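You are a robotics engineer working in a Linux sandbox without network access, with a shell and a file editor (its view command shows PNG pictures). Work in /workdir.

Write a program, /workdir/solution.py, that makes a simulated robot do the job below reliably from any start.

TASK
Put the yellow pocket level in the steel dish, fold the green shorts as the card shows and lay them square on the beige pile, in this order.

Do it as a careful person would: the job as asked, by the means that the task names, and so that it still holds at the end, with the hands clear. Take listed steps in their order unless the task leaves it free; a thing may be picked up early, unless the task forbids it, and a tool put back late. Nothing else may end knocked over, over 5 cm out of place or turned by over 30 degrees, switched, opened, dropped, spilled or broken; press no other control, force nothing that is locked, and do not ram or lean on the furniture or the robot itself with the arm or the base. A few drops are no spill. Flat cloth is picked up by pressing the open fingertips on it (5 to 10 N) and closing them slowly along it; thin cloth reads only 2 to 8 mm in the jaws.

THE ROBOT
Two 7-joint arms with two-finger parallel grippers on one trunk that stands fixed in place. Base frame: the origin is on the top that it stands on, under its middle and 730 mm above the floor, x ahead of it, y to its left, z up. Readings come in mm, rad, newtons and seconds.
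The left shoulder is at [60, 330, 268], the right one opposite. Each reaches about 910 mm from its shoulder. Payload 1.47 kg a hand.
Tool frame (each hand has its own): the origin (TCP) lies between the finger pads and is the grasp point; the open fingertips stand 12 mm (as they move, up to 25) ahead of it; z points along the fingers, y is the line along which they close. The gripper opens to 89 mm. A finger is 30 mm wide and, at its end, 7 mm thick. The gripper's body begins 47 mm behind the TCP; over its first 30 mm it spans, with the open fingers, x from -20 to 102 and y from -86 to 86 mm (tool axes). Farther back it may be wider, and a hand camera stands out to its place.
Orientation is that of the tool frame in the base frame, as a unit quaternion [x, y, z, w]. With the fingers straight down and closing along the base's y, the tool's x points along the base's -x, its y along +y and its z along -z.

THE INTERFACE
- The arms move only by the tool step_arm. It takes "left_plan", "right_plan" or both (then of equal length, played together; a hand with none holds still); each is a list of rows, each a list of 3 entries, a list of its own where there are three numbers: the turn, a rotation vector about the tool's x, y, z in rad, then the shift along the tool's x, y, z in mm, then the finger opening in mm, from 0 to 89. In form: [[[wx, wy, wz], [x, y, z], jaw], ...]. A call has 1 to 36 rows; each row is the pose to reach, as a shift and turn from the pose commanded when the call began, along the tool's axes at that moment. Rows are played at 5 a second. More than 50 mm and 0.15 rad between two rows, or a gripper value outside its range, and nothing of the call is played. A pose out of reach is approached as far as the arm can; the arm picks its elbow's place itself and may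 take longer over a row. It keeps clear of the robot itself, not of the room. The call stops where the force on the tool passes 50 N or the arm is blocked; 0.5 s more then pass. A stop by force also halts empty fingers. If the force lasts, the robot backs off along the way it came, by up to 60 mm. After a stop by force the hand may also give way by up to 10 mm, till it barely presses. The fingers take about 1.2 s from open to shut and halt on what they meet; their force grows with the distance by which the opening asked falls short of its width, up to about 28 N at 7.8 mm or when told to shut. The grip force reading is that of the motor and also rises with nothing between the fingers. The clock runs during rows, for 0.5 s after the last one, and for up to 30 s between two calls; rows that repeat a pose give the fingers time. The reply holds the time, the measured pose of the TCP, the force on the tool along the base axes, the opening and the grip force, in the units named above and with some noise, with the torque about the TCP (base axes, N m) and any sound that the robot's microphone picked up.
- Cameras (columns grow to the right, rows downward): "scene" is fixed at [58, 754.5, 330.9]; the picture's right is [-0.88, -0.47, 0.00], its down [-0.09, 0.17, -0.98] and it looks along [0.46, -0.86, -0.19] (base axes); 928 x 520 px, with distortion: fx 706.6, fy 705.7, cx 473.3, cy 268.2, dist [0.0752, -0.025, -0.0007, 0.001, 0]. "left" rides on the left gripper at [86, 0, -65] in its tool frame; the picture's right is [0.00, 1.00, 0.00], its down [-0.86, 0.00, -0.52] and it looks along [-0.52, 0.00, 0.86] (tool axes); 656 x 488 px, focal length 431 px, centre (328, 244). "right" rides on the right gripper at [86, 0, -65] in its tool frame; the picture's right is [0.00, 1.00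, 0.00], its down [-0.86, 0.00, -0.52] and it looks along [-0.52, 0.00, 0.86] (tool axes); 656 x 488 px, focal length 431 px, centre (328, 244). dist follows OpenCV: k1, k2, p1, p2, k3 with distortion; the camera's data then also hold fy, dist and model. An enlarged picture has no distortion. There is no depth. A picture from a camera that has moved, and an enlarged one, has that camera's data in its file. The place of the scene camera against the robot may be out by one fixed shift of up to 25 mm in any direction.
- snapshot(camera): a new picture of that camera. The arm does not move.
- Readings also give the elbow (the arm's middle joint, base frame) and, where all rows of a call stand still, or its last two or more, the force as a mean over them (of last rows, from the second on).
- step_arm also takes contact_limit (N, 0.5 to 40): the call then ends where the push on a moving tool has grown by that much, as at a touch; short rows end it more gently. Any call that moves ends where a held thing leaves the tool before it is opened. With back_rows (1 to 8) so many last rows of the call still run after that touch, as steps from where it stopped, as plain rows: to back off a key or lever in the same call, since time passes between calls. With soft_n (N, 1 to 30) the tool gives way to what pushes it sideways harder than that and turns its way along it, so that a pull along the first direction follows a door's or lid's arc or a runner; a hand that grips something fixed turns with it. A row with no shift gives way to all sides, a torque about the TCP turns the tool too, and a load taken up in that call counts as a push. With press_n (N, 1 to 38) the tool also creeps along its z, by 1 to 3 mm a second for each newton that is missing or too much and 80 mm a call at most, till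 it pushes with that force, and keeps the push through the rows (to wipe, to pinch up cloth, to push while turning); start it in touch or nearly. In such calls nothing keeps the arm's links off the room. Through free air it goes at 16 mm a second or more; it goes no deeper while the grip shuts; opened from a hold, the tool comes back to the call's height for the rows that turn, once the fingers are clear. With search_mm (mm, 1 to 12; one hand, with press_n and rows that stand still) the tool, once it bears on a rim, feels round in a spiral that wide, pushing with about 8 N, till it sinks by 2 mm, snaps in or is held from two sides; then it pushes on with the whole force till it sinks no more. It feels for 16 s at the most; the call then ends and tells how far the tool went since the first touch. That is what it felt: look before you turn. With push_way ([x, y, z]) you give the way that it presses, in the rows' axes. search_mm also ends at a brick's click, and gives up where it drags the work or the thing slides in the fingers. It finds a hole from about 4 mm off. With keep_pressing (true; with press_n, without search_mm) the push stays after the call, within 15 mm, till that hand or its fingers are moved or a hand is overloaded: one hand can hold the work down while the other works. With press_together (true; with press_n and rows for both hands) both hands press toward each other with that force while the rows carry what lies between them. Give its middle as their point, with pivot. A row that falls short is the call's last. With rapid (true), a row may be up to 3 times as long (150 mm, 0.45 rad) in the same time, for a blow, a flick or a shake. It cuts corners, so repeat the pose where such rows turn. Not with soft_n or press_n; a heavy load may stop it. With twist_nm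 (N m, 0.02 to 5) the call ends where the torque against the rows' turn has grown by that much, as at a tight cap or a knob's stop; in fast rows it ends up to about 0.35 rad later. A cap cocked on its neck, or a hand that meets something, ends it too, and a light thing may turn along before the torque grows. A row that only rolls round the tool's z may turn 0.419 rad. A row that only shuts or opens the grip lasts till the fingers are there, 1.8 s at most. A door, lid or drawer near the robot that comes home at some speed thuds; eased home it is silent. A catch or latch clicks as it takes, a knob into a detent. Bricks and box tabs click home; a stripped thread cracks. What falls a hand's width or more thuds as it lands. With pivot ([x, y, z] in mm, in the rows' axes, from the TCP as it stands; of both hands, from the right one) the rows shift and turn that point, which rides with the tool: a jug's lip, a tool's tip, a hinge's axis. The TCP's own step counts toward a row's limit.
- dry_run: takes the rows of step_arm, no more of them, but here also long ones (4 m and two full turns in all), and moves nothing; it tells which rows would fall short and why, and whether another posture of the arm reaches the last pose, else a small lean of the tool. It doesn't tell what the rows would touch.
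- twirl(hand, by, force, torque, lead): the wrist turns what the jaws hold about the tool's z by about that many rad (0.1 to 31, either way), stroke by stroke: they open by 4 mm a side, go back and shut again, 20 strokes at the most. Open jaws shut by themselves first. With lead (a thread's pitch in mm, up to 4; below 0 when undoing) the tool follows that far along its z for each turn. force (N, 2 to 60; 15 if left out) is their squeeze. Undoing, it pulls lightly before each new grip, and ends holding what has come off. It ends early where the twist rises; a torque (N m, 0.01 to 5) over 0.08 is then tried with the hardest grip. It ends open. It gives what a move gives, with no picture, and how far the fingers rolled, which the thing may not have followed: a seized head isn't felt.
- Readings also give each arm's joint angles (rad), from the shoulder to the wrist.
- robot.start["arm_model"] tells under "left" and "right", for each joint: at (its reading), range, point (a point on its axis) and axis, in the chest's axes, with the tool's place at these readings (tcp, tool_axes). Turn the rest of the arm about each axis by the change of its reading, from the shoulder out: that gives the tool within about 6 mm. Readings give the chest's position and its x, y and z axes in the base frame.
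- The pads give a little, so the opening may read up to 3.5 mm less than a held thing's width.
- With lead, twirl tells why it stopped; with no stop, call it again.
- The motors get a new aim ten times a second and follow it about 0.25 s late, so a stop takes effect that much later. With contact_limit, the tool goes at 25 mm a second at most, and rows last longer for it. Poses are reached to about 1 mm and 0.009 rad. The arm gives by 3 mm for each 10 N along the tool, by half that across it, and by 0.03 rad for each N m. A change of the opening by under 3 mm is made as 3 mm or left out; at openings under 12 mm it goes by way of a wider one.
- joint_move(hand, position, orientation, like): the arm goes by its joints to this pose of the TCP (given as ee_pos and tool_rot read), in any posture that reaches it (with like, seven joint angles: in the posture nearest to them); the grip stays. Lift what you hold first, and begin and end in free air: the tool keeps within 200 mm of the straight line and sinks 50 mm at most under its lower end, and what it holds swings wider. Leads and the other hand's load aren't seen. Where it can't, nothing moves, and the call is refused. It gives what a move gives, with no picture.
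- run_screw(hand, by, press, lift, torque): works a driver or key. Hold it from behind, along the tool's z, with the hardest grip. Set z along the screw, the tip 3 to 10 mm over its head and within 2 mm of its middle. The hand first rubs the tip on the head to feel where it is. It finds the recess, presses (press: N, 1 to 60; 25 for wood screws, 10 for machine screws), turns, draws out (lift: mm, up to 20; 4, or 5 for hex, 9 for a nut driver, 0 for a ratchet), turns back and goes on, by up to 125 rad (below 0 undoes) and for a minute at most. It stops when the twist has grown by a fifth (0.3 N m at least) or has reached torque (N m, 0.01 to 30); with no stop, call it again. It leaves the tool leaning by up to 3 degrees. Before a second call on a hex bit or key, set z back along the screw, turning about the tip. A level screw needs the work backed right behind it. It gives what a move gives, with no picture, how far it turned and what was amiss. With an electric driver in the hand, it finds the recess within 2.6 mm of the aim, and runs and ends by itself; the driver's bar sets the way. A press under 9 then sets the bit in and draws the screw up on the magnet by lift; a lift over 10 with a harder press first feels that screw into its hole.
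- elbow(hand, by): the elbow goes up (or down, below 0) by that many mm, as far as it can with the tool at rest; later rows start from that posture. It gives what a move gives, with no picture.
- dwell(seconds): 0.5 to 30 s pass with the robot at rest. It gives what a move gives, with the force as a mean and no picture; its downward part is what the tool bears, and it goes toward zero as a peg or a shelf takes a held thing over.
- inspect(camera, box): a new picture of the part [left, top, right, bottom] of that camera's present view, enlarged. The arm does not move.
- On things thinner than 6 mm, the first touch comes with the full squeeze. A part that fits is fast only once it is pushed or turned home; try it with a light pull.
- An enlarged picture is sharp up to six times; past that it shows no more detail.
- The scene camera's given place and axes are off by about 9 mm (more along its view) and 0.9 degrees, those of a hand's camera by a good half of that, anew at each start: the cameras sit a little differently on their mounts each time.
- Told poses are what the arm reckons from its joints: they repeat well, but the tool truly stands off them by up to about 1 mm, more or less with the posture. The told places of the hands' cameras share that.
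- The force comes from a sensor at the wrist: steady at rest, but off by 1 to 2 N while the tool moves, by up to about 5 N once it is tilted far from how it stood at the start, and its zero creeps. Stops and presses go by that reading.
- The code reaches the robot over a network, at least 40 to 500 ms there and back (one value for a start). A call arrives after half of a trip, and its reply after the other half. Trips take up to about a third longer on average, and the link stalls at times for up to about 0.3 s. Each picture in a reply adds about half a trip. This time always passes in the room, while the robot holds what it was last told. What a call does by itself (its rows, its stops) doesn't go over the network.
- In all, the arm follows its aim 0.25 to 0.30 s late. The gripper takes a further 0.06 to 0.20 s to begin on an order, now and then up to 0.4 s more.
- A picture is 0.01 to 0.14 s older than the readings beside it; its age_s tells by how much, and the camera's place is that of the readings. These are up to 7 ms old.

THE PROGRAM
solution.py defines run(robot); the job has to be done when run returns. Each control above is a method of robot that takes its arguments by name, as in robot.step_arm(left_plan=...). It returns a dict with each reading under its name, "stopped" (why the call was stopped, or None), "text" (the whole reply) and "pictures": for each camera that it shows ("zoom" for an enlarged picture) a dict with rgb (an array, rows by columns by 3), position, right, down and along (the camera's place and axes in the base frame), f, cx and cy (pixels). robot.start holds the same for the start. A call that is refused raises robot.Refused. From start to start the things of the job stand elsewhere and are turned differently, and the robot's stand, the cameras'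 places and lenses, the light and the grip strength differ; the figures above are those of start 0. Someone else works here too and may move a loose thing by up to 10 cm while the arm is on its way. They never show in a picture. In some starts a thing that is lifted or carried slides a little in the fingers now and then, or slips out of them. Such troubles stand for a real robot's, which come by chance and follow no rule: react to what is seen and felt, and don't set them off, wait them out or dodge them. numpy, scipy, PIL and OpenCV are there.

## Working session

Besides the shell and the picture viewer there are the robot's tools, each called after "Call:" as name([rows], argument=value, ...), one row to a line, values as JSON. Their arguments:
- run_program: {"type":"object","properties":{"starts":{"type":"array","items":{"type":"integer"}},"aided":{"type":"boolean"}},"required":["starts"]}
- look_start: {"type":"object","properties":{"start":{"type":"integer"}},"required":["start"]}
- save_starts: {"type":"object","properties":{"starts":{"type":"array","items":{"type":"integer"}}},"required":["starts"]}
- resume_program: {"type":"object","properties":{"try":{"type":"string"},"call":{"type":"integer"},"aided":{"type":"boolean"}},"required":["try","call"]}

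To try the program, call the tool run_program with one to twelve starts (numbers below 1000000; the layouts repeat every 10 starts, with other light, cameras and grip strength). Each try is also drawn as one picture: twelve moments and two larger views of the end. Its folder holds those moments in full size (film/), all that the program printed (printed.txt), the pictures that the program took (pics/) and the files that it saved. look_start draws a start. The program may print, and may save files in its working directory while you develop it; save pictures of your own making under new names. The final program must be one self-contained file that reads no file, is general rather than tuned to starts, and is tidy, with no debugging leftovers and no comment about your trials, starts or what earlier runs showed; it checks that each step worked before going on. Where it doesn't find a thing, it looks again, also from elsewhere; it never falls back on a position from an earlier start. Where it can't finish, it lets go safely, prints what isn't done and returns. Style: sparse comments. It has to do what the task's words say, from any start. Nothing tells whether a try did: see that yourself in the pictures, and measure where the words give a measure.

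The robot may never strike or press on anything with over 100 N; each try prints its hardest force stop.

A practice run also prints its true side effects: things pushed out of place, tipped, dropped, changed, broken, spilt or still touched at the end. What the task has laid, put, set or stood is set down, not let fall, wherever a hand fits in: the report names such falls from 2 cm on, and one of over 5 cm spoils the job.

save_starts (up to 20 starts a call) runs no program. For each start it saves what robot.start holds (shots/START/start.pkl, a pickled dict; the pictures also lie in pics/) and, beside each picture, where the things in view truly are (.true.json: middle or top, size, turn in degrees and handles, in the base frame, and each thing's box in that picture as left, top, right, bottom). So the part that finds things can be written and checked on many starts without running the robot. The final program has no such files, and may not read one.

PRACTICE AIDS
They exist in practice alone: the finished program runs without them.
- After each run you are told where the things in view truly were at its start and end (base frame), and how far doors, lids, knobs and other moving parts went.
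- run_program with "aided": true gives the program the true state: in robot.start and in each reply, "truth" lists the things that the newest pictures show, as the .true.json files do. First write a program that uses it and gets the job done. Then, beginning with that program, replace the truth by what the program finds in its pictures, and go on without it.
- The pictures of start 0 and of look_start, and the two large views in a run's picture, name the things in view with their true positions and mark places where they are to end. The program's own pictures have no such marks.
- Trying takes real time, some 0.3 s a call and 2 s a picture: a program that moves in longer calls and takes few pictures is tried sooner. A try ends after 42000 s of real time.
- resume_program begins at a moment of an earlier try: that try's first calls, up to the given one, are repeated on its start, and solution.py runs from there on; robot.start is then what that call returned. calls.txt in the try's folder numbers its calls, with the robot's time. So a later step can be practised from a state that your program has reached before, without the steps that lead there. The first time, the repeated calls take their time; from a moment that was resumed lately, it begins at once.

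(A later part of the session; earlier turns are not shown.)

```bash
cd /workdir && sed -n 1,420p solution.py
```

```text
"""Puts the pocket level in the dish, then spreads and folds the shorts and lays them on the pile.

Lengths are in mm and angles in degrees, in the robot's base frame.
"""
from collections import namedtuple
from contextlib import suppress

import cv2
import numpy as np
from scipy.optimize import least_squares
from scipy.spatial import cKDTree
from scipy.spatial.transform import Rotation as Rot

HANDS = ("left", "right")
OTHER = {"left": "right", "right": "left"}
SIDE = {"left": 1.0, "right": -1.0}
CAMERA_AT = np.array([86.0, 0.0, -65.0])
CAMERA_TILT = 31.15
WRIST, WRIST_OFFSET, WRIST_RANGE = 247.0, 76.0, (142.0, 638.0)
DOWN = np.array([0.0, 0.0, -1.0])
OPEN = 89.0
SAFE = 300.0
WORK_DEPTH, BACK_WALL = 590.0, 700.0
PATIENCE = 1400.0  # seconds after which no new fold is begun

LEVEL = np.array([80.0, 18.0, 31.0])
DISH = np.array([130.0, 100.0, 20.0])
CARD = np.array([160.0, 420.0])
CARD_LEAN, CARD_TOP = 0.62, 260.0
PILE_TOP = 32.0
HOLD = 48.0
# Outline of a folded pair from the corner where its two folds meet: x toward the waistband, y to the left.
FOLDED = np.array([[0, 0], [-12, -265], [15, -281], [45, -290], [160, -306], [180, -300], [193, -286], [193, -210],
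                   [212, -201], [248, -200], [264, -188], [266, 0]], float)
FOLDED_BOX = np.array([[-7.0, -306.0], [266.0, 4.0]])
# Where the left hand holds the folded shorts, the way of a pull that doesn't turn them, and how soon they fall in behind any other.
FOLD_GRIP = np.array([42.5, -32.0])
DRAG_WAY, DRAG_LENGTH = 130.0, 190.0
# By how much the folded shorts lag behind the hands when laid down, and when the right hand pushes them round.
LAY_LAG, PUSH_LAG = 2.7, 18.0


class Trouble(Exception):
    """A step did not come out as it should; the job can be taken up again."""


# Geometry

def wrap(deg):
    return (deg + 180.0) % 360.0 - 180.0


def norm(v):
    return np.linalg.norm(v, axis=-1)


def unit(v):
    v = np.asarray(v, float)
    return v / (norm(v) + 1e-12)


def perp(v):
    return np.array([-v[1], v[0]])


def angle(v):
    return float(np.degrees(np.arctan2(v[1], v[0])))


def way(deg):
    return np.array([np.cos(np.radians(deg)), np.sin(np.radians(deg))])


def at(xy, z):
    return np.array([xy[0], xy[1], z], float)


def turn(axis, deg):
    return Rot.from_euler(axis, deg, degrees=True).as_matrix()


def tool(heading):
    """Fingers straight down, with the camera on the `heading` side."""
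    return turn("z", heading) @ np.diag([1.0, -1.0, -1.0])


def swung(R, toward, deg):
    """R with the fingertips swung toward a level direction."""
    return Rot.from_rotvec(np.radians(deg) * at(-perp(unit(toward)), 0)).as_matrix() @ R


def split(R):
    """The heading of a tool orientation and the rotation vector that swings it from straight down."""
    swing = Rot.align_vectors([R[:, 2]], [DOWN])[0]
    return angle(swing.inv().apply(R[:, 0])), swing.as_rotvec()


class Frame:
    """A place and a direction on the table."""

    def __init__(self, origin, yaw):
        self.origin, self.yaw = np.array(origin[:2], float), float(yaw)
        self.axes = np.array([way(yaw), way(yaw + 90)])

    def out(self, local):
        return self.origin + np.asarray(local, float) @ self.axes

    def into(self, points):
        return (np.asarray(points, float) - self.origin) @ self.axes.T

    def moved(self, by):
        return Frame(self.out(by[:2]), self.yaw + by[2])

    def beyond(self, points, size):
        """Signed distance of points from a box of that size centred here."""
        q = np.abs(self.into(points)) - np.asarray(size)[:2] / 2
        return norm(np.maximum(q, 0)) + np.minimum(q.max(-1), 0)


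def resampled(polygon, step=2.0):
    ring = np.vstack([polygon, polygon[:1]])
    s = np.r_[0, np.cumsum(norm(np.diff(ring, axis=0)))]
    t = np.arange(0, s[-1], step)
    return np.stack([np.interp(t, s, ring[:, k]) for k in (0, 1)], 1)


def area(polygon):
    return cv2.contourArea(np.float32(polygon), True)


def middle(polygon):
    m = cv2.moments(np.float32(polygon))
    return np.array([m["m10"], m["m01"]]) / m["m00"]


def fitted(shape, outline, guess):
    """The frame near `guess` in which a shape lies best on an outline, and the typical distance left."""
    tree, points = cKDTree(outline), resampled(shape, 6.0)

    def miss(p):
        return tree.query(Frame(p[:2], p[2]).out(points))[0]

    fit = least_squares(miss, [*guess.origin, guess.yaw], loss="soft_l1", f_scale=3.0, x_scale=[1, 1, 0.3], max_nfev=60)
    return Frame(fit.x[:2], fit.x[2]), float(np.mean(fit.fun))


# Pictures

class View:
    """A hand camera's picture, with its colours taken relative to the bare table."""

    def __init__(self, picture, shift=(0, 0), tints=()):
        self.rgb = np.asarray(picture["rgb"])
        self.R = np.array([picture["right"], picture["down"], picture["along"]], float)
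        self.pos = picture["position"] + np.asarray(shift) @ self.R[:2]
        self.f = float(picture["f"])
        self.c = np.array([picture["cx"], picture["cy"]], float) - 0.5
        im = cv2.GaussianBlur(self.rgb.astype(np.float32), (0, 0), 1.0) + 6
        red, blue, light = np.log(im[..., 0] / im[..., 1]), np.log(im[..., 2] / im[..., 1]), im.mean(-1)
        plain = (np.abs(red) < 0.25) & (np.abs(blue) < 0.25) & (light < 250)
        if plain.sum() < 500:
            plain[:] = True
        plain &= light >= np.percentile(light[plain], 60)
        self.tint = np.median(red[plain]), np.median(blue[plain])
        tint = np.median([*tints, self.tint], axis=0)
        self.red, self.blue = red - tint[0], blue - tint[1]
        self.light = light / np.median(light[plain])

    def green(self):
        shade = np.clip(-self.blue - 0.4, 0, 1)
        return ((-self.red - 0.4 * self.blue > 0.1) & (self.red < 0.06 * shade - 0.005) & (self.blue < -0.09)
                & (self.light > 0.2 + 0.12 * self.blue))

    def clear_green(self):
        """Without the shadows that the shorts tinge green."""
        green, chroma = self.green(), -self.blue * self.light
        return green & (chroma > 0.62 * np.median(chroma[green])) if green.any() else green

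    def beige(self):
        return (self.red > 0.03) & (self.blue < -0.1) & (self.blue > -0.75) & (self.light > 0.25)

    def yellow(self):
        return (self.blue < -0.75) & (self.light > 0.3) & ((self.red > 0.03) | (self.light > 0.45))

    def pixel(self, points):
        q = (np.asarray(points, float) - self.pos) @ self.R.T
        return q[..., :2] / np.maximum(q[..., 2:], 1e-3) * self.f + self.c

    def shows(self, points, z, margin=4):
        px = self.pixel(np.c_[points, np.full(len(points), z)])
        return (px > margin).all(1) & (px < np.array(self.rgb.shape[1::-1]) - 1 - margin).all(1)

    def ray(self, px):
        d = (np.asarray(px, float) - self.c) / self.f
        return np.concatenate([d, np.ones_like(d[..., :1])], -1) @ self.R

    def on_level(self, px, z):
        d = self.ray(px)
        return (self.pos + d * (z - self.pos[2]) / np.minimum(d[..., 2:], -0.1))[..., :2]

    def from_above(self, image, grid, z):
        px = self.pixel(np.dstack([grid, np.full(grid.shape[:2], z)])).astype(np.float32)
        return cv2.remap(image.astype(np.float32), px[..., 0], px[..., 1], cv2.INTER_LINEAR, borderMode=cv2.BORDER_REPLICATE)

    def outlines(self, mask, z):
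        """Counter-clockwise outlines of a mask's patches as they lie at height z, the largest first."""
        mask = cv2.morphologyEx(mask.astype(np.uint8), cv2.MORPH_OPEN, np.ones((3, 3)))
        mask = cv2.morphologyEx(mask, cv2.MORPH_CLOSE, np.ones((5, 5)))
        found = []
        for contour in cv2.findContours(mask, cv2.RETR_EXTERNAL, cv2.CHAIN_APPROX_NONE)[0]:
            if cv2.contourArea(contour) > 60:
                outline = resampled(self.on_level(contour[:, 0], z))
                found.append(outline if area(outline) > 0 else outline[::-1])
        return sorted(found, key=area, reverse=True)


def grid_about(centre, half, step):
    s = np.arange(-half, half + step / 2, step)
    return np.asarray(centre[:2]) + np.dstack(np.meshgrid(s, s))


def find_level(view):
    strong = view.yellow()
    if strong.sum() < 60:
        return None
    lit = view.light > 0.55 * np.percentile(view.light[strong], 90)
    glossy = (view.red > 0.05) & (view.blue < -0.3)
    for mask in ((strong | glossy) & lit, strong & lit):
        labels = cv2.connectedComponents(cv2.morphologyEx(mask.astype(np.uint8), cv2.MORPH_CLOSE, np.ones((7, 7))))[1]
        seeded = np.flatnonzero(np.bincount(labels[strong & lit & (view.red < 0.22)]) > 40)
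        for outline in view.outlines(np.isin(labels, seeded[seeded > 0]), LEVEL[2] * 0.6):
            centre, size, yaw = cv2.minAreaRect(np.float32(outline))
            if 62 < max(size) < 118 and 11 < min(size) < 52 and centre[0] > -50 and view.shows(outline, LEVEL[2] * 0.6).all():
                return Frame(centre, yaw if size[0] > size[1] else yaw + 90)
    return None


def find_dish(view, centre, half):
    """The rectangle of the dish's size whose four sides stand out most from a plain surround."""
    step = 2.0
    grid = grid_about(centre, half + 100, step)
    grey = cv2.GaussianBlur(view.from_above(np.log(view.light), grid, DISH[2]), (0, 0), 0.8)
    slope = np.dstack([cv2.Sobel(grey, cv2.CV_32F, 1, 0), cv2.Sobel(grey, cv2.CV_32F, 0, 1)]) / 8
    slope *= view.shows(grid.reshape(-1, 2), DISH[2]).reshape(grey.shape + (1,))
    tinted = view.from_above(view.green() | view.beige(), grid, DISH[2])
    around = grid_about((0, 0), 100, step)

    def mean_over(image, where):
        return cv2.matchTemplate(np.float32(image), np.float32(where / where.sum()), cv2.TM_CCORR)

    best = 0.0, None
    for yaw in range(0, 180, 5):
        frame = Frame((0, 0), yaw)
        local, off = frame.into(around), frame.beyond(around, DISH)
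        sides = []
        for k in (0, 1):
            across = np.minimum(np.abs(slope @ frame.axes[k]), 0.2)
            for sign in (1, -1):
                side = (np.abs(sign * local[..., k] - DISH[k] / 2 + 1) < 4) & (np.abs(local[..., 1 - k]) < DISH[1 - k] / 2 - 12)
                sides.append(mean_over(across, side))
        score = np.prod(np.maximum(sides, 1e-4), axis=0) ** 0.25
        score -= mean_over(np.minimum(norm(slope), 0.2), (off > 14) & (off < 26)) + 0.1 * mean_over(tinted, off < 0)
        r, c = np.unravel_index(np.argmax(score), score.shape)
        if score[r, c] > best[0]:
            best = score[r, c], Frame(grid[r + len(around) // 2, c + len(around) // 2], yaw)
    return best[1] if best[0] > 0.07 and norm(best[1].origin) > 110 else None


def find_pile(view):
    for outline in view.outlines(view.beige(), PILE_TOP)[:3]:
        if not 45000 < area(outline) < 90000:
            continue
        guesses = [Frame(middle(outline) - Frame((0, 0), yaw).out(middle(FOLDED)), yaw) for yaw in range(0, 360, 45)]
        frame, miss = min((fitted(FOLDED, outline, guess) for guess in guesses), key=lambda fit: fit[1])
        if miss < 9:
            return Frame(frame.origin, wrap(frame.yaw))
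    return None


def find_card(views):
    """The footprint of the leaning card, from its lines of print."""
    rays = []
    for view in views:
        light = view.rgb.astype(np.float32).mean(-1) + 6
        paper = cv2.morphologyEx(light, cv2.MORPH_CLOSE, np.ones((1, 9)))
        tinted = cv2.dilate((view.blue < -0.2).astype(np.uint8), np.ones((9, 9))) > 0
        white, depth = (paper * view.light > 0.4 * light) & ~tinted, 1 - light / paper
        ink = white & (depth > max(0.1, 6 * np.median(depth[white]) if white.any() else 0))
        dense = cv2.blur(ink.astype(np.float32), (31, 25)) > 0.08
        count, labels = cv2.connectedComponents(dense.astype(np.uint8))
        for label in range(1, count):
            px = np.argwhere(ink & (labels == label))[:, ::-1]
            if len(px) > 600 and np.ptp(view.on_level(px, 0), axis=0).max() > 210 and view.on_level(px, 0)[:, 0].min() > 300:
                rays.append((view, px))
    if not rays:
        return None
    view, px = max(rays, key=lambda found: len(found[1]))
    low = view.on_level(px, 15)
    rays = [(view, px) for view, px in rays if abs(np.median(view.on_level(px, 15)[:, 1]) - np.median(low[:, 1])) < 0.7 * CARD[1]]
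    yaw = max(np.arange(-30, 30, 0.5), key=lambda a: (np.histogram(low @ way(a), np.arange(0, 1200, 3))[0] ** 2).sum())
    front = np.percentile(low @ way(yaw), 1) - 15
    normal, along = at(way(yaw), -CARD_LEAN), []
    for view, px in rays:
        d = view.ray(px)
        along.append((view.pos + d * ((front - view.pos @ normal) / (d @ normal))[:, None])[:, :2] @ way(yaw + 90))
    right = min(np.percentile(a, 0.5) for a in along) - 25
    return Frame(Frame((0, 0), yaw).out(np.array([front, right]) + CARD / 2), yaw)


# The shorts' outline

Corner = namedtuple("Corner", "point ahead behind")  # with the ways of its two edges, counter-clockwise


def shorts_in(view, z=6):
    outlines = view.outlines(view.green(), z)
    return outlines[0] if outlines and area(outlines[0]) > 20000 else None


def bends(outline, k=12):
    a, b = outline - np.roll(outline, k, 0), np.roll(outline, -k, 0) - outline
    return np.degrees(np.arctan2(a[:, 0] * b[:, 1] - a[:, 1] * b[:, 0], (a * b).sum(1)))


def corner_at(outline, i):
    ahead, behind = (unit(np.diff(outline.take([i + 4 * s, i + 25 * s], 0, mode="wrap"), axis=0)[0]) for s in (1, -1))
    return Corner(outline[i], ahead, behind)


def corner_near(outline, point, reach=25):
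    near = norm(outline - point) < reach
    return corner_at(outline, int(np.argmax(np.where(near, bends(outline), -999)))) if near.any() else None


def outermost(outline, direction):
    return corner_near(outline, outline[np.argmax(outline @ way(direction))])


def peaks(bend, least=30):
    return np.flatnonzero((bend > least) & (bend >= np.max([np.roll(bend, k) for k in range(-10, 11)], axis=0)))


def bow(outline, i, j):
    """How far the outline between two of its points lies inside their chord."""
    part = outline.take(np.arange(i, i + (j - i) % len(outline) + 1), 0, mode="wrap")
    return (part - outline[i]) @ perp(unit(outline[j] - outline[i]))


def crotch(outline):
    """The way in which the gap between the legs opens, if one shows."""
    hull = np.sort(cv2.convexHull(np.float32(outline), returnPoints=False).ravel())
    i, j = max(zip(hull, np.roll(hull, -1)), key=lambda ends: bow(outline, *ends).max())
    return perp(unit(outline[i] - outline[j])) if bow(outline, i, j).max() > 85 else None


def find_waist(outline, direction, stretch=12):
    """The corners, counter-clockwise, of a waistband that lies open on one side; a longer stretch also finds round ones."""
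    if area(outline) < 100000:
        return None
    bend, n, legs, best = bends(outline, stretch), len(outline), crotch(outline), None
    shortest, longest, roundest = (295, 380, 42) if legs is None else (275, 405, 64)
    for i in peaks(bend):
        for j in peaks(bend):
            chord = outline[j] - outline[i]
            inward = perp(unit(chord))
            if not shortest < norm(chord) < longest or inward @ way(direction) > -0.7 or legs is not None and inward @ legs < 0.72:
                continue
            sag = bow(outline, i, j)
            seams = min(unit(outline[(i - 55) % n] - outline[i]) @ inward, unit(outline[(j + 55) % n] - outline[j]) @ inward)
            score = bend[i] + bend[j] - np.abs(sag).max()
            if -roundest < sag.min() and sag.max() < 42 and seams > 0.7 and (best is None or score > best[0]):
                best = score, (corner_at(outline, i), corner_at(outline, j))


def inside(outline, points):
    contour = np.float32(outline)
    return np.array([cv2.pointPolygonTest(contour, (float(x), float(y)), False) > 0 for x, y in points])


def depth_in(polygon, points):
    distance = cKDTree(resampled(polygon)).query(points)[0]
    return np.where(inside(polygon, points), distance, -distance)


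def inner_hems(view, body, seam=0.0):
    """The legs' inner hem corners, left then right, in a frame on the waistband that points away from the legs."""
    along, across = np.arange(-540.0, -340.0, 2.0), seam + np.arange(-130.0, 131.0, 2.0)
    grid = body.out(np.dstack(np.meshgrid(along, across, indexing="ij")))
    patches = cv2.connectedComponents(cv2.medianBlur((view.from_above(view.green(), grid, 4) > 0.5).astype(np.uint8), 5))[1]
    cloth = (patches > 0) & (np.bincount(patches.ravel())[patches] > 400)
    ends = np.where(cloth.any(0), along[cloth.argmax(0)], 0)
    hem = max(np.percentile(ends[side], 20) for side in (across > seam + 40, across < seam - 40))
    bare = across[ends > hem + 34]
    runs = [run for run in np.split(bare, np.flatnonzero(np.diff(bare) > 3) + 1) if len(run)]
    gap = min(runs, key=lambda run: np.abs(run - seam).min()) if runs else [seam]
    strips = [(ends[np.abs(across - edge - side * 26) < 12], edge) for side, edge in ((1, gap[-1]), (-1, gap[0]))]
    if hem > -385 or not all(len(strip) and np.median(strip) < -385 for strip, _ in strips):
        return None
    return np.array([[np.median(strip), edge] for strip, edge in strips])


def folded_edge(outline, yaw):
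    """A frame on the far end of the straight edge of shorts that lie leg on leg, pointing to the waist."""
    frame = Frame(middle(outline), yaw)
    for _ in range(4):
        local = frame.into(outline)
        top = np.percentile(local[:, 0], 94)
        stations = np.arange(top - 260, top - 40, 10)
        edge = [local[np.abs(local[:, 0] - s) < 5, 1].max(initial=-500) for s in stations]
        slope, offset = np.polyfit(stations, edge, 1)
        frame = Frame(frame.out([top, offset + slope * top]), frame.yaw + np.degrees(np.arctan(slope)))
    return frame


def span_at(local, x):
    """The right and left ends of an outline's cross-section."""
    band = local[np.abs(local[:, 0] - x) < 8, 1]
    return (band.min(), band.max()) if len(band) else (0.0, 0.0)
```

```bash
cd /workdir && sed -n 420,860p solution.py
```

```text
def pile_under(view, guess):
    """Where the pile stands, from what shows of it and of the table round the shorts that lie on it."""
    grid = grid_about(middle(FOLDED), 230, 6.0).reshape(-1, 2)
    grid = grid[np.abs(depth_in(FOLDED, grid)) < 55]
    beige = cv2.morphologyEx((view.beige() & (view.light > 0.4)).astype(np.uint8), cv2.MORPH_OPEN, np.ones((5, 5)))
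    table = (np.hypot(view.red, view.blue) < 0.08) & (view.light > 0.5)
    shown, bare = (grid[view.from_above(mask, guess.out(grid)[None], PILE_TOP)[0] > 0.9] for mask in (beige, table))
    if (depth_in(FOLDED, shown) < -4).sum() < 35:
        return guess

    def miss(p):
        shape = Frame(p[:2], p[2]).out(FOLDED)
        return np.r_[np.minimum(depth_in(shape, shown) + 2, 0), np.maximum(depth_in(shape, bare) - 4, 0), 0.1 * (shape - FOLDED).ravel()]

    return guess.moved(least_squares(miss, np.zeros(3), loss="soft_l1", f_scale=3.0, x_scale=[1, 1, 0.3], max_nfev=40).x)


def untidiness(outline, pile):
    """By about how many mm an outline misses that of a pair folded neatly on the pile; below 0 if it doesn't."""
    local = pile.into(outline)
    proud = np.array([FOLDED_BOX[0] - local.min(0), local.max(0) - FOLDED_BOX[1]])
    frame, miss = fitted(FOLDED, outline, pile)
    return max(proud.max() - 16, -proud.min() - 22, (np.abs(proud.sum(0)) - [20, 17]).max(), 3 * (abs(wrap(frame.yaw - pile.yaw)) - 7), 3 * (miss - 9))


# The arms

class Chain:
    """One arm's joints and reach."""

    def __init__(self, start, hand):
        model, chest = start["arm_model"][hand], np.array(start["chest position"], float)
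        self.side, self.home, self.range = SIDE[hand], np.array(model["at"]), np.array(model["range"])
        self.points = np.array(model["point"]) + chest
        self.axes = np.array([unit(axis) for axis in model["axis"]])
        self.tcp, self.R = np.array(model["tcp"]) + chest, Rot.from_matrix(np.array(model["tool_axes"]).T).as_matrix()
        self.shoulder = self.points[0]

    def forward(self, q):
        R, t = np.eye(3), np.zeros(3)
        for joint, point in zip(Rot.from_rotvec(self.axes * (q - self.home)[:, None]).as_matrix(), self.points):
            t = t + R @ (point - joint @ point)
            R = R @ joint
        return R @ self.tcp + t, R @ self.R

    def bearing(self, p):
        d = np.asarray(p)[..., :2] - self.shoulder[:2]
        return np.degrees(np.arctan2(d[..., 1], d[..., 0]))

    def spin(self, p, heading):
        """About what the last joint reads."""
        return wrap(heading - self.bearing(p))

    def posture(self, p, R):
        """Joint angles with the elbow up."""
        wrist = p - WRIST * R[:, 2]
        rest = self.side * np.radians([-self.bearing(wrist), 0, 0, 0, 0, 0, self.spin(wrist, split(R)[0])]) + [0, -0.2, 0, 1.7, 0, 1.3, 0]
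        low, high = self.range[:, 0] + 0.06, self.range[:, 1] - 0.06
        rest = np.clip(rest, low + 0.01, high - 0.01)

        def miss(q):
            tcp, axes = self.forward(q)
            return np.r_[tcp - p, 300 * Rot.from_matrix(axes.T @ R).as_rotvec(), (q - rest) * [0.5, 0.02, 60, 0.02, 0.1, 0.02, 0.05]]

        return least_squares(miss, rest, bounds=(low, high), max_nfev=60).x

    def excess(self, p, pointing):
        """By how much the wrist would be too far from the shoulder or, below 0, too near to it."""
        d = p - WRIST * pointing - self.shoulder
        along = (d * pointing).sum(-1, keepdims=True)
        far = np.hypot(along[..., 0], norm(d - along * pointing) - WRIST_OFFSET) - WRIST_RANGE[1]
        near = norm(d[..., :2]) - WRIST_OFFSET * np.abs(pointing[..., 2]) - WRIST_RANGE[0] + np.maximum(0, 0.15 * d[..., 2])
        return np.where(far > 0, far, np.minimum(near, 0))

    def leaning(self, p, R):
        """The orientation nearest to R with which the arm reaches p."""
        sign, out = np.sign(self.excess(p, R[:, 2])), p[:2] - self.shoulder[:2]
        if sign == 0:
            return R
        low, high = 0.0, 62.0
        for _ in range(8):
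            mid = (low + high) / 2
            low, high = (mid, high) if sign * self.excess(p, swung(R, out, sign * mid)[:, 2]) > 0 else (low, mid)
        return swung(R, out, sign * high)


def aimed(eye, heading):
    """The tool pose that puts its camera at `eye`, looking straight down."""
    R = tool(heading) @ turn("y", CAMERA_TILT)
    return eye - R @ CAMERA_AT, R


def parking(hand):
    return np.array([300, SIDE[hand] * 440, 400]), tool(0), OPEN


class Arms:
    """Moves in the base frame. A goal maps hands to (position, orientation, jaw); None or nothing keeps what is."""

    def __init__(self, robot):
        self.robot, self.last = robot, robot.start
        self.chain = {hand: Chain(robot.start, hand) for hand in HANDS}
        self.jaw = {hand: min(self.gap(hand), OPEN) for hand in HANDS}
        self.told = {hand: self.measured(hand) for hand in HANDS}
        self.wanted = {hand: self.told[hand][1] for hand in HANDS}
        self.camera_shift = {hand: np.zeros(2) for hand in HANDS}
        self.tints = {hand: [] for hand in HANDS}

    def measured(self, hand):
        return np.array(self.last[hand + "_ee_pos"], float), Rot.from_quat(self.last[hand + "_tool_rot"]).as_matrix()

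    def pos(self, hand):
        return self.told[hand][0].copy()

    def gap(self, hand):
        return float(self.last[hand + "_finger_gap"])

    def force(self, hand):
        return np.array(self.last[hand + "_force"], float)

    def holds(self, hand):
        return self.jaw[hand] == 0 and self.gap(hand) > 1.5

    def look(self, hand):
        """Wide views teach the camera's colour cast, which a close one may not show."""
        view = View(self.robot.snapshot(camera=hand)["pictures"][hand], self.camera_shift[hand], self.tints[hand])
        if view.pos[2] > 400:
            self.tints[hand].append(view.tint)
        return view

    def plans(self, poses):
        plans = {}
        for hand, rows in poses.items():
            (p0, R0), last, plan = self.told[hand], np.zeros(3), []
            for p, R, jaw in rows:
                short = Rot.from_matrix(R0.T @ R).as_rotvec()
                last = min((short, short - 2 * np.pi * unit(short)), key=lambda by: norm(by - last))
                plan.append([last.tolist(), (R0.T @ (p - p0)).tolist(), float(jaw)])
            plans[hand + "_plan"] = plan
        return plans

    def play(self, poses, **options):
        """Plays rows of (position, orientation, jaw) and tells whether they were all reached."""
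        while any(poses.values()):
            count = min(next((i for i, row in enumerate(rows[:36]) if i and Rot.from_matrix(self.told[hand][1].T @ row[1]).magnitude() > 2.7), 36)
                        for hand, rows in poses.items())
            part, poses = {hand: rows[:count] for hand, rows in poses.items()}, {hand: rows[count:] for hand, rows in poses.items()}
            self.last = self.robot.step_arm(**self.plans(part), **options)
            reached = not self.last["stopped"] and "out of reach" not in self.last["text"]
            for hand, rows in part.items():
                p, R, jaw = rows[-1]
                self.jaw[hand] = min(self.gap(hand), OPEN) if self.last["stopped"] and jaw != self.jaw[hand] else jaw
                self.told[hand] = (p, R) if reached and "press_n" not in options else self.measured(hand)
            if not reached:
                return False
        return True

    def leg(self, hand, start, end, count):
        """Rows between two poses, turning the way round that the last joint allows."""
        chain, rows = self.chain[hand], []
        ends = []
        for p, R, jaw in (start, end):
            heading, swing = split(R)
            wrist = p - WRIST * R[:, 2]
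            ends.append(np.r_[p, chain.bearing(wrist) + chain.spin(wrist, heading), swing, jaw])
        for v in np.linspace(*ends, count + 1):
            rows.append((v[:3], chain.leaning(v[:3], Rot.from_rotvec(v[4:7]).as_matrix() @ tool(v[3])), v[7]))
        return rows

    def route(self, goals, step, most_turn):
        """The rows that lead through the goals, and the orientations asked for at the end."""
        hands = sorted({hand for goal in goals for hand in goal})
        asked = {hand: (self.pos(hand), self.wanted[hand], self.jaw[hand]) for hand in hands}
        now, poses = {}, {hand: [] for hand in hands}
        for hand, (p, R, jaw) in asked.items():
            astray = Rot.from_matrix(self.told[hand][1].T @ self.chain[hand].leaning(p, R)).magnitude() > 0.012
            now[hand] = (p, self.told[hand][1] if astray else R, jaw)
        for goal in goals:
            asked = {hand: [old if new is None else np.array(new, float) for old, new in zip(asked[hand], (*goal.get(hand, ()), None, None, None))]
                     for hand in hands}
            count = max(1, int(np.ceil(max(norm(asked[hand][0] - now[hand][0]) for hand in hands) / step)))
            for _ in range(12):
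                legs = {hand: self.leg(hand, now[hand], asked[hand], count) for hand in hands}
                worst = max(Rot.from_matrix(a[1].T @ b[1]).magnitude() for rows in legs.values() for a, b in zip(rows, rows[1:]))
                if worst <= most_turn:
                    break
                count = min(int(np.ceil(count * worst / most_turn)), 100)
            for hand in hands:
                poses[hand] += legs[hand][1:]
            now = asked
        return poses, {hand: asked[hand][1] for hand in hands}

    def go(self, *goals, step=48.0, hold=0, **options):
        poses, asked = self.route(goals, step, 0.38 if options.get("rapid") else 0.135)
        self.wanted.update(asked)
        return self.play({hand: rows + rows[-1:] * hold for hand, rows in poses.items()}, **options)

    def take_stock(self, hands):
        """After a press the hands are not quite where they were told to be; this is for when they are in free air again."""
        for hand in hands:
            self.told[hand] = self.measured(hand)[0], self.told[hand][1]

    def lower(self, hand, z, limit):
        """Goes down to a height, or till a touch is felt twice at the same place."""
        free = self.force(hand)[2]
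        for _ in range(5):
            before = self.pos(hand)[2]
            if self.go({hand: (at(self.pos(hand), z),)}, contact_limit=limit):
                return
            if not self.last["stopped"]:
                break
            if before - self.pos(hand)[2] < 3:
                return
        # Close to its own shoulder the arm only gets down in plain rows.
        while self.pos(hand)[2] > z + 1 and self.force(hand)[2] < free + limit / 2:
            if not self.go({hand: (at(self.pos(hand), max(z, self.pos(hand)[2] - 6)),)}, hold=1):
                return

    def reaches(self, *goals):
        poses = self.route(goals, 130, 0.5)[0]
        try:
            text = self.robot.dry_run(**self.plans({hand: rows[:36] for hand, rows in poses.items()}))["text"]
        except self.robot.Refused:
            return True
        return "short" not in text

    def ready_for(self, *goals):
        """Whether the hands can go on through the goals, if need be after a change of posture."""
        if self.reaches(*goals):
            return True
        for hand in goals[0]:
            self.jump(hand, self.pos(hand), self.wanted[hand])
        return self.reaches(*goals)

    def swing(self, hand, p, R):
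        """Goes by the joints and tells whether the arm has ended in its usual posture."""
        lean = self.chain[hand].leaning(p, R)
        usual = self.chain[hand].posture(p, lean)
        self.last = self.robot.joint_move(hand=hand, position=p.tolist(), orientation=Rot.from_matrix(lean).as_quat().tolist(), like=usual.tolist())
        self.told[hand], self.wanted[hand] = self.measured(hand), R
        return np.abs(usual - self.last[hand + "_joint angles"])[:5].max() < 1.0

    def jump(self, hand, p, R):
        with suppress(self.robot.Refused):
            if not self.swing(hand, p, R):
                self.swing(hand, *parking(hand)[:2])
                self.swing(hand, p, R)
        return norm(self.pos(hand) - p) < 10

    def away(self, hand, p, R, distance, by):
        return norm(self.pos(hand) - p) > distance or Rot.from_matrix(self.wanted[hand].T @ R).magnitude() > by

    def travel(self, goal):
        """Takes empty hands to their goals; long ways lead over a safe height and end in a fresh posture."""
        far = [hand for hand, (p, R, _) in goal.items() if self.away(hand, p, R, 130, 0.6)]
        heights = {hand: SAFE if hand in far else p[2] for hand, (p, _, _) in goal.items()}
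        rise = {hand: (at(self.pos(hand), z), None, goal[hand][2]) for hand, z in heights.items() if self.pos(hand)[2] < min(z, SAFE) - 20}
        if rise:
            self.go(rise, step=100, hold=1, rapid=True)
        across = {hand: (at(goal[hand][0], max(goal[hand][0][2], SAFE)), goal[hand][1]) for hand in far}
        for _ in range(2):
            across = {hand: pose for hand, pose in across.items() if self.pos(hand)[2] < 110 or not self.jump(hand, *pose)}
        if across and not self.go(across):
            raise Trouble("a hand can't get to its place")
        rest = {hand: (p, R, jaw) for hand, (p, R, jaw) in goal.items() if self.away(hand, p, R, 4, 0.02) or jaw != self.jaw[hand]}
        if rest and not self.go(rest, step=100, hold=1, rapid=True):
            raise Trouble("a hand can't get to its place")


# Room to work

# In a frame of its own: the hands' stations as (x, y, z, heading), the table that the cloth sweeps, and the next grips.
Lay = namedtuple("Lay", "stations cloth then")


def both(x, span, z):
    return {"left": (x, span / 2, z, -90), "right": (x, -span / 2, z, 90)}


def trail_lay(hand):
    s = SIDE[hand]
    stations = [{hand: (0, s * y, z, -s * 90)} for y, z in ((-280, 625), (60, 510), (330, 300))]
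    return Lay(stations, [(-50, -s * 200), (50, -s * 200), (110, s * 150), (0, s * 300), (-110, s * 150)],
               {**stations[-1], OTHER[hand]: (0, -s * 90, 30, s * 90)})


def diagonal_lay(hand, span=480):
    s = SIDE[hand]
    stations = [both(-295, span, 520), both(-385, min(span, 450), 500), both(-55, span, 260), both(0, span, 75)]
    return Lay(stations, [(20, s * 260), (-370, s * 190), (-260, -s * 30), (-120, -s * 240), (20, -s * 260)],
               {**stations[-1], hand: (-300, s * 150, 30, 0)})


def hem_lay(span=480):
    stations = [both(260, span, 540), both(450, span, 490), both(230, span, 380), both(115, min(span, 400), 235), both(80, min(span, 350), 90)]
    return Lay(stations, [(470, 190), (250, 240), (60, 200), (60, -200), (250, -240), (470, -190)], both(400, 310, 30))


def waist_lay(span=315):
    stations = [both(-250, span, 560), both(-460, span, 505), both(-445, span, 478), both(0, span, 34)]
    return Lay(stations, [(30, 178), (-200, 240), (-410, 245), (-435, 0), (-410, -245), (-200, -240), (30, -178)],
               {"left": (-415, -25, 30, 0), "right": (-8, 0, 30, 180)})


def loose_lay(hands):
    stations = [{hand: (x, SIDE[hand] * 130 * (len(hands) - 1), z, -SIDE[hand] * 90) for hand in hands} for x, z in ((-300, 420), (-100, 80))]
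    return Lay(stations, waist_lay().cloth, {})


def centre_lay(span=430):
    """Skims the table at first, which draws the lower leg out."""
    low = 285
    stations = [{"left": (-span / 2, y, z, 0), "right": (span / 2, y, z - drop, 180)}
                for y, z, drop in ((-150, 380, 60), (-350, 335, 72), (-345, low, 72), (-250, low - 65, 58), (0, 36, 0))]
    return Lay(stations, [(-240, 20), (-220, -350), (40, -350), (250, -280), (250, 20)],
               {"left": (-4, -6, 30, 90), "right": (-18, -190, 30, 90)})


def on_fold(right, x, z):
    """The hands' places on the second fold, with the right one at `right` from the left one."""
    return {hand: (*(FOLD_GRIP + [x, 0] + offset), PILE_TOP + z, 90) for hand, offset in zip(HANDS, (0, right))}


def half_lay(right):
    """Ends with the shorts on the outline FOLDED."""
    stations = [on_fold(right, x, z) for x, z in ((190, 315), (256, 288), (250, 243), (25, 66), (0, HOLD))]
    return Lay(stations, [*FOLDED, (280, -190), (280, 0)], {})


def over(value, limit, scale):
    return (np.maximum(value - limit, 0) / scale) ** 2


def off_wall(x, heading):
    """How far the body and camera of an upright hand stay from the back wall."""
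    ahead, aside = np.cos(np.radians(heading)), np.abs(np.sin(np.radians(heading)))
    return BACK_WALL - x - np.maximum(115 * ahead + 35 * aside, 30 * np.abs(ahead) + 88 * aside)


def filled(polygon, step=60):
    hull = cv2.convexHull(np.float32(polygon))[:, 0]
    grid = grid_about(middle(hull), 420, step).reshape(-1, 2)
    return np.vstack([hull, resampled(hull, step), grid[inside(hull, grid)]])


def turned(vectors, yaws):
    c, s = np.cos(np.radians(yaws)), np.sin(np.radians(yaws))
    return np.stack([c * vectors[..., 0] - s * vectors[..., 1], s * vectors[..., 0] + c * vectors[..., 1]], -1)


def placed(origins, yaws, local):
    """Local points in each of many frames."""
    return origins[:, None] + turned(np.atleast_2d(local), yaws[:, None])


def trailing(grips, yaws, pulls, lengths):
    """The grips and directions that the folded shorts go through in a straight pull that ends at these."""
    off = np.tan(np.radians(yaws + DRAG_WAY - pulls) / 2)
    return [(grips - s[:, None] * way(pulls).T, pulls - DRAG_WAY + 2 * np.degrees(np.arctan(off * np.exp(s / DRAG_LENGTH))))
            for s in np.linspace(lengths, 0, 4)]


def ranked(origins, yaws, cost, count=6):
    """The numbers of the cheapest frames that differ from each other."""
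    for _ in range(count):
        best = np.argmin(cost)
        yield best
        cost = np.where((norm(origins - origins[best]) < 35) & (np.abs(yaws - yaws[best]) < 12), np.inf, cost)


class Site:
    """What stands on the table, and what it costs to bring cloth or hands near it."""

    def __init__(self, chain, card, dish, pile):
        self.chain, self.card, self.dish, self.pile = chain, card, dish, pile

    def off_pile(self, points):
        low, high = FOLDED.min(0), FOLDED.max(0)
        return Frame(self.pile.out((low + high) / 2), self.pile.yaw).beyond(points, high - low)

    def floor(self, xy):
        return PILE_TOP if self.off_pile(xy) < 30 else LEVEL[2] + 5 if self.dish.beyond(xy, DISH) < 35 else 0.0

    def clear(self, xy):
        """Whether a hand can go down there."""
        return (xy[0] < WORK_DEPTH + 45 and self.card.beyond(xy, CARD) > 35 and self.dish.beyond(xy, DISH) > 25 and norm(xy) > 115
                and all(norm(xy - chain.shoulder[:2]) > 125 for chain in self.chain.values()))

    def hindrance(self, points, mind_pile=True):
        cost = over(-self.card.beyond(points, CARD), -15, 8) + over(points[..., 0], WORK_DEPTH + 70, 10)
        cost += over(-self.dish.beyond(points, DISH), -15, 25) + mind_pile * over(-self.off_pile(points), 0, 50)
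        cost += over(-points[..., 1], max(370, 70 - self.dish.origin[1]), 25)
        for post in (np.zeros(2), *(chain.shoulder[:2] for chain in self.chain.values())):
            cost += over(-norm(points - post), -70, 20) + over(-norm(points - post), -150, 120)
        return cost.max(-1) + 3 * cost.mean(-1)

    def effort(self, origins, yaws, station, tight=False):
        aloof, apart, tilt, care = (168, 0, 36, 0.08) if tight else (235, 175, 18, 1)
        places = {hand: placed(origins, yaws, entry)[:, 0] for hand, entry in station.items()}
        cost = np.zeros(len(origins))
        for hand, (_, _, z, heading) in station.items():
            chain, xy = self.chain[hand], places[hand]
            out = xy - chain.shoulder[:2]
            reach = norm(out) + 1e-6
            p = np.c_[xy, np.full(len(xy), z)]
            upright = chain.excess(p, DOWN)
            lean = np.sign(upright) * np.radians(tilt + z / 25)
            leaning = chain.excess(p, np.c_[out * (np.sin(lean) / reach)[:, None], -np.cos(lean)])
            cost += care * over(np.abs(upright), 0, 25 + z / 5)
            cost += over(leaning * np.sign(upright), 0, 6)
            cost += over(xy[:, 0], WORK_DEPTH, 5) + over(-off_wall(xy[:, 0], yaws + heading), -20, 4)
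            cost += over(-xy[:, 0], -60, 6) + over(-reach, -140, 6)
            cost += over(-norm(xy), -130, 6) + over(-norm(xy - self.chain[OTHER[hand]].shoulder[:2]), -aloof, 10)
            cost += over(np.abs(yaws + heading - chain.bearing(xy)), 160, 2)
            if z < CARD_TOP:
                cost += over(-self.card.beyond(xy, CARD), -75, 6)
            if z < 40:
                cost += over(-self.dish.beyond(xy, DISH), -70, 8) + over(-self.off_pile(xy), -45, 15)
            for other, room in ((self.chain[OTHER[hand]].shoulder[:2], 120), (places.get(OTHER[hand]), apart)):
                if other is not None:
                    other = other - chain.shoulder[:2]
                    nearest = np.clip((other * out).sum(1) / reach ** 2, 0, 1)[:, None] * out
                    cost += over(-norm(other - nearest), -room, 6)
        return cost

    def strain(self, hand, xy, heading=None):
        """The effort of one grip on the table."""
        heading = self.chain[hand].bearing(xy) if heading is None else heading
        return self.effort(xy[None], np.zeros(1), {hand: (0, 0, 50, heading)})[0]

    def cost(self, lay, origins, yaws):
        return (sum(self.effort(origins, yaws, station) for station in (*lay.stations, lay.then))
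                + self.hindrance(placed(origins, yaws, filled(lay.cloth))))

    def places(self, lay):
        """Frames in which a lay has room, the best first."""
        x, y, yaws = np.mgrid[20:WORK_DEPTH + 1:15, -480:400:15, -48:49:8].reshape(3, -1)
        origins = np.c_[x, y]
        keep = np.argsort(sum(self.effort(origins, yaws, station) for station in (lay.then, lay.stations[1], lay.stations[-1])))[:5000]
```

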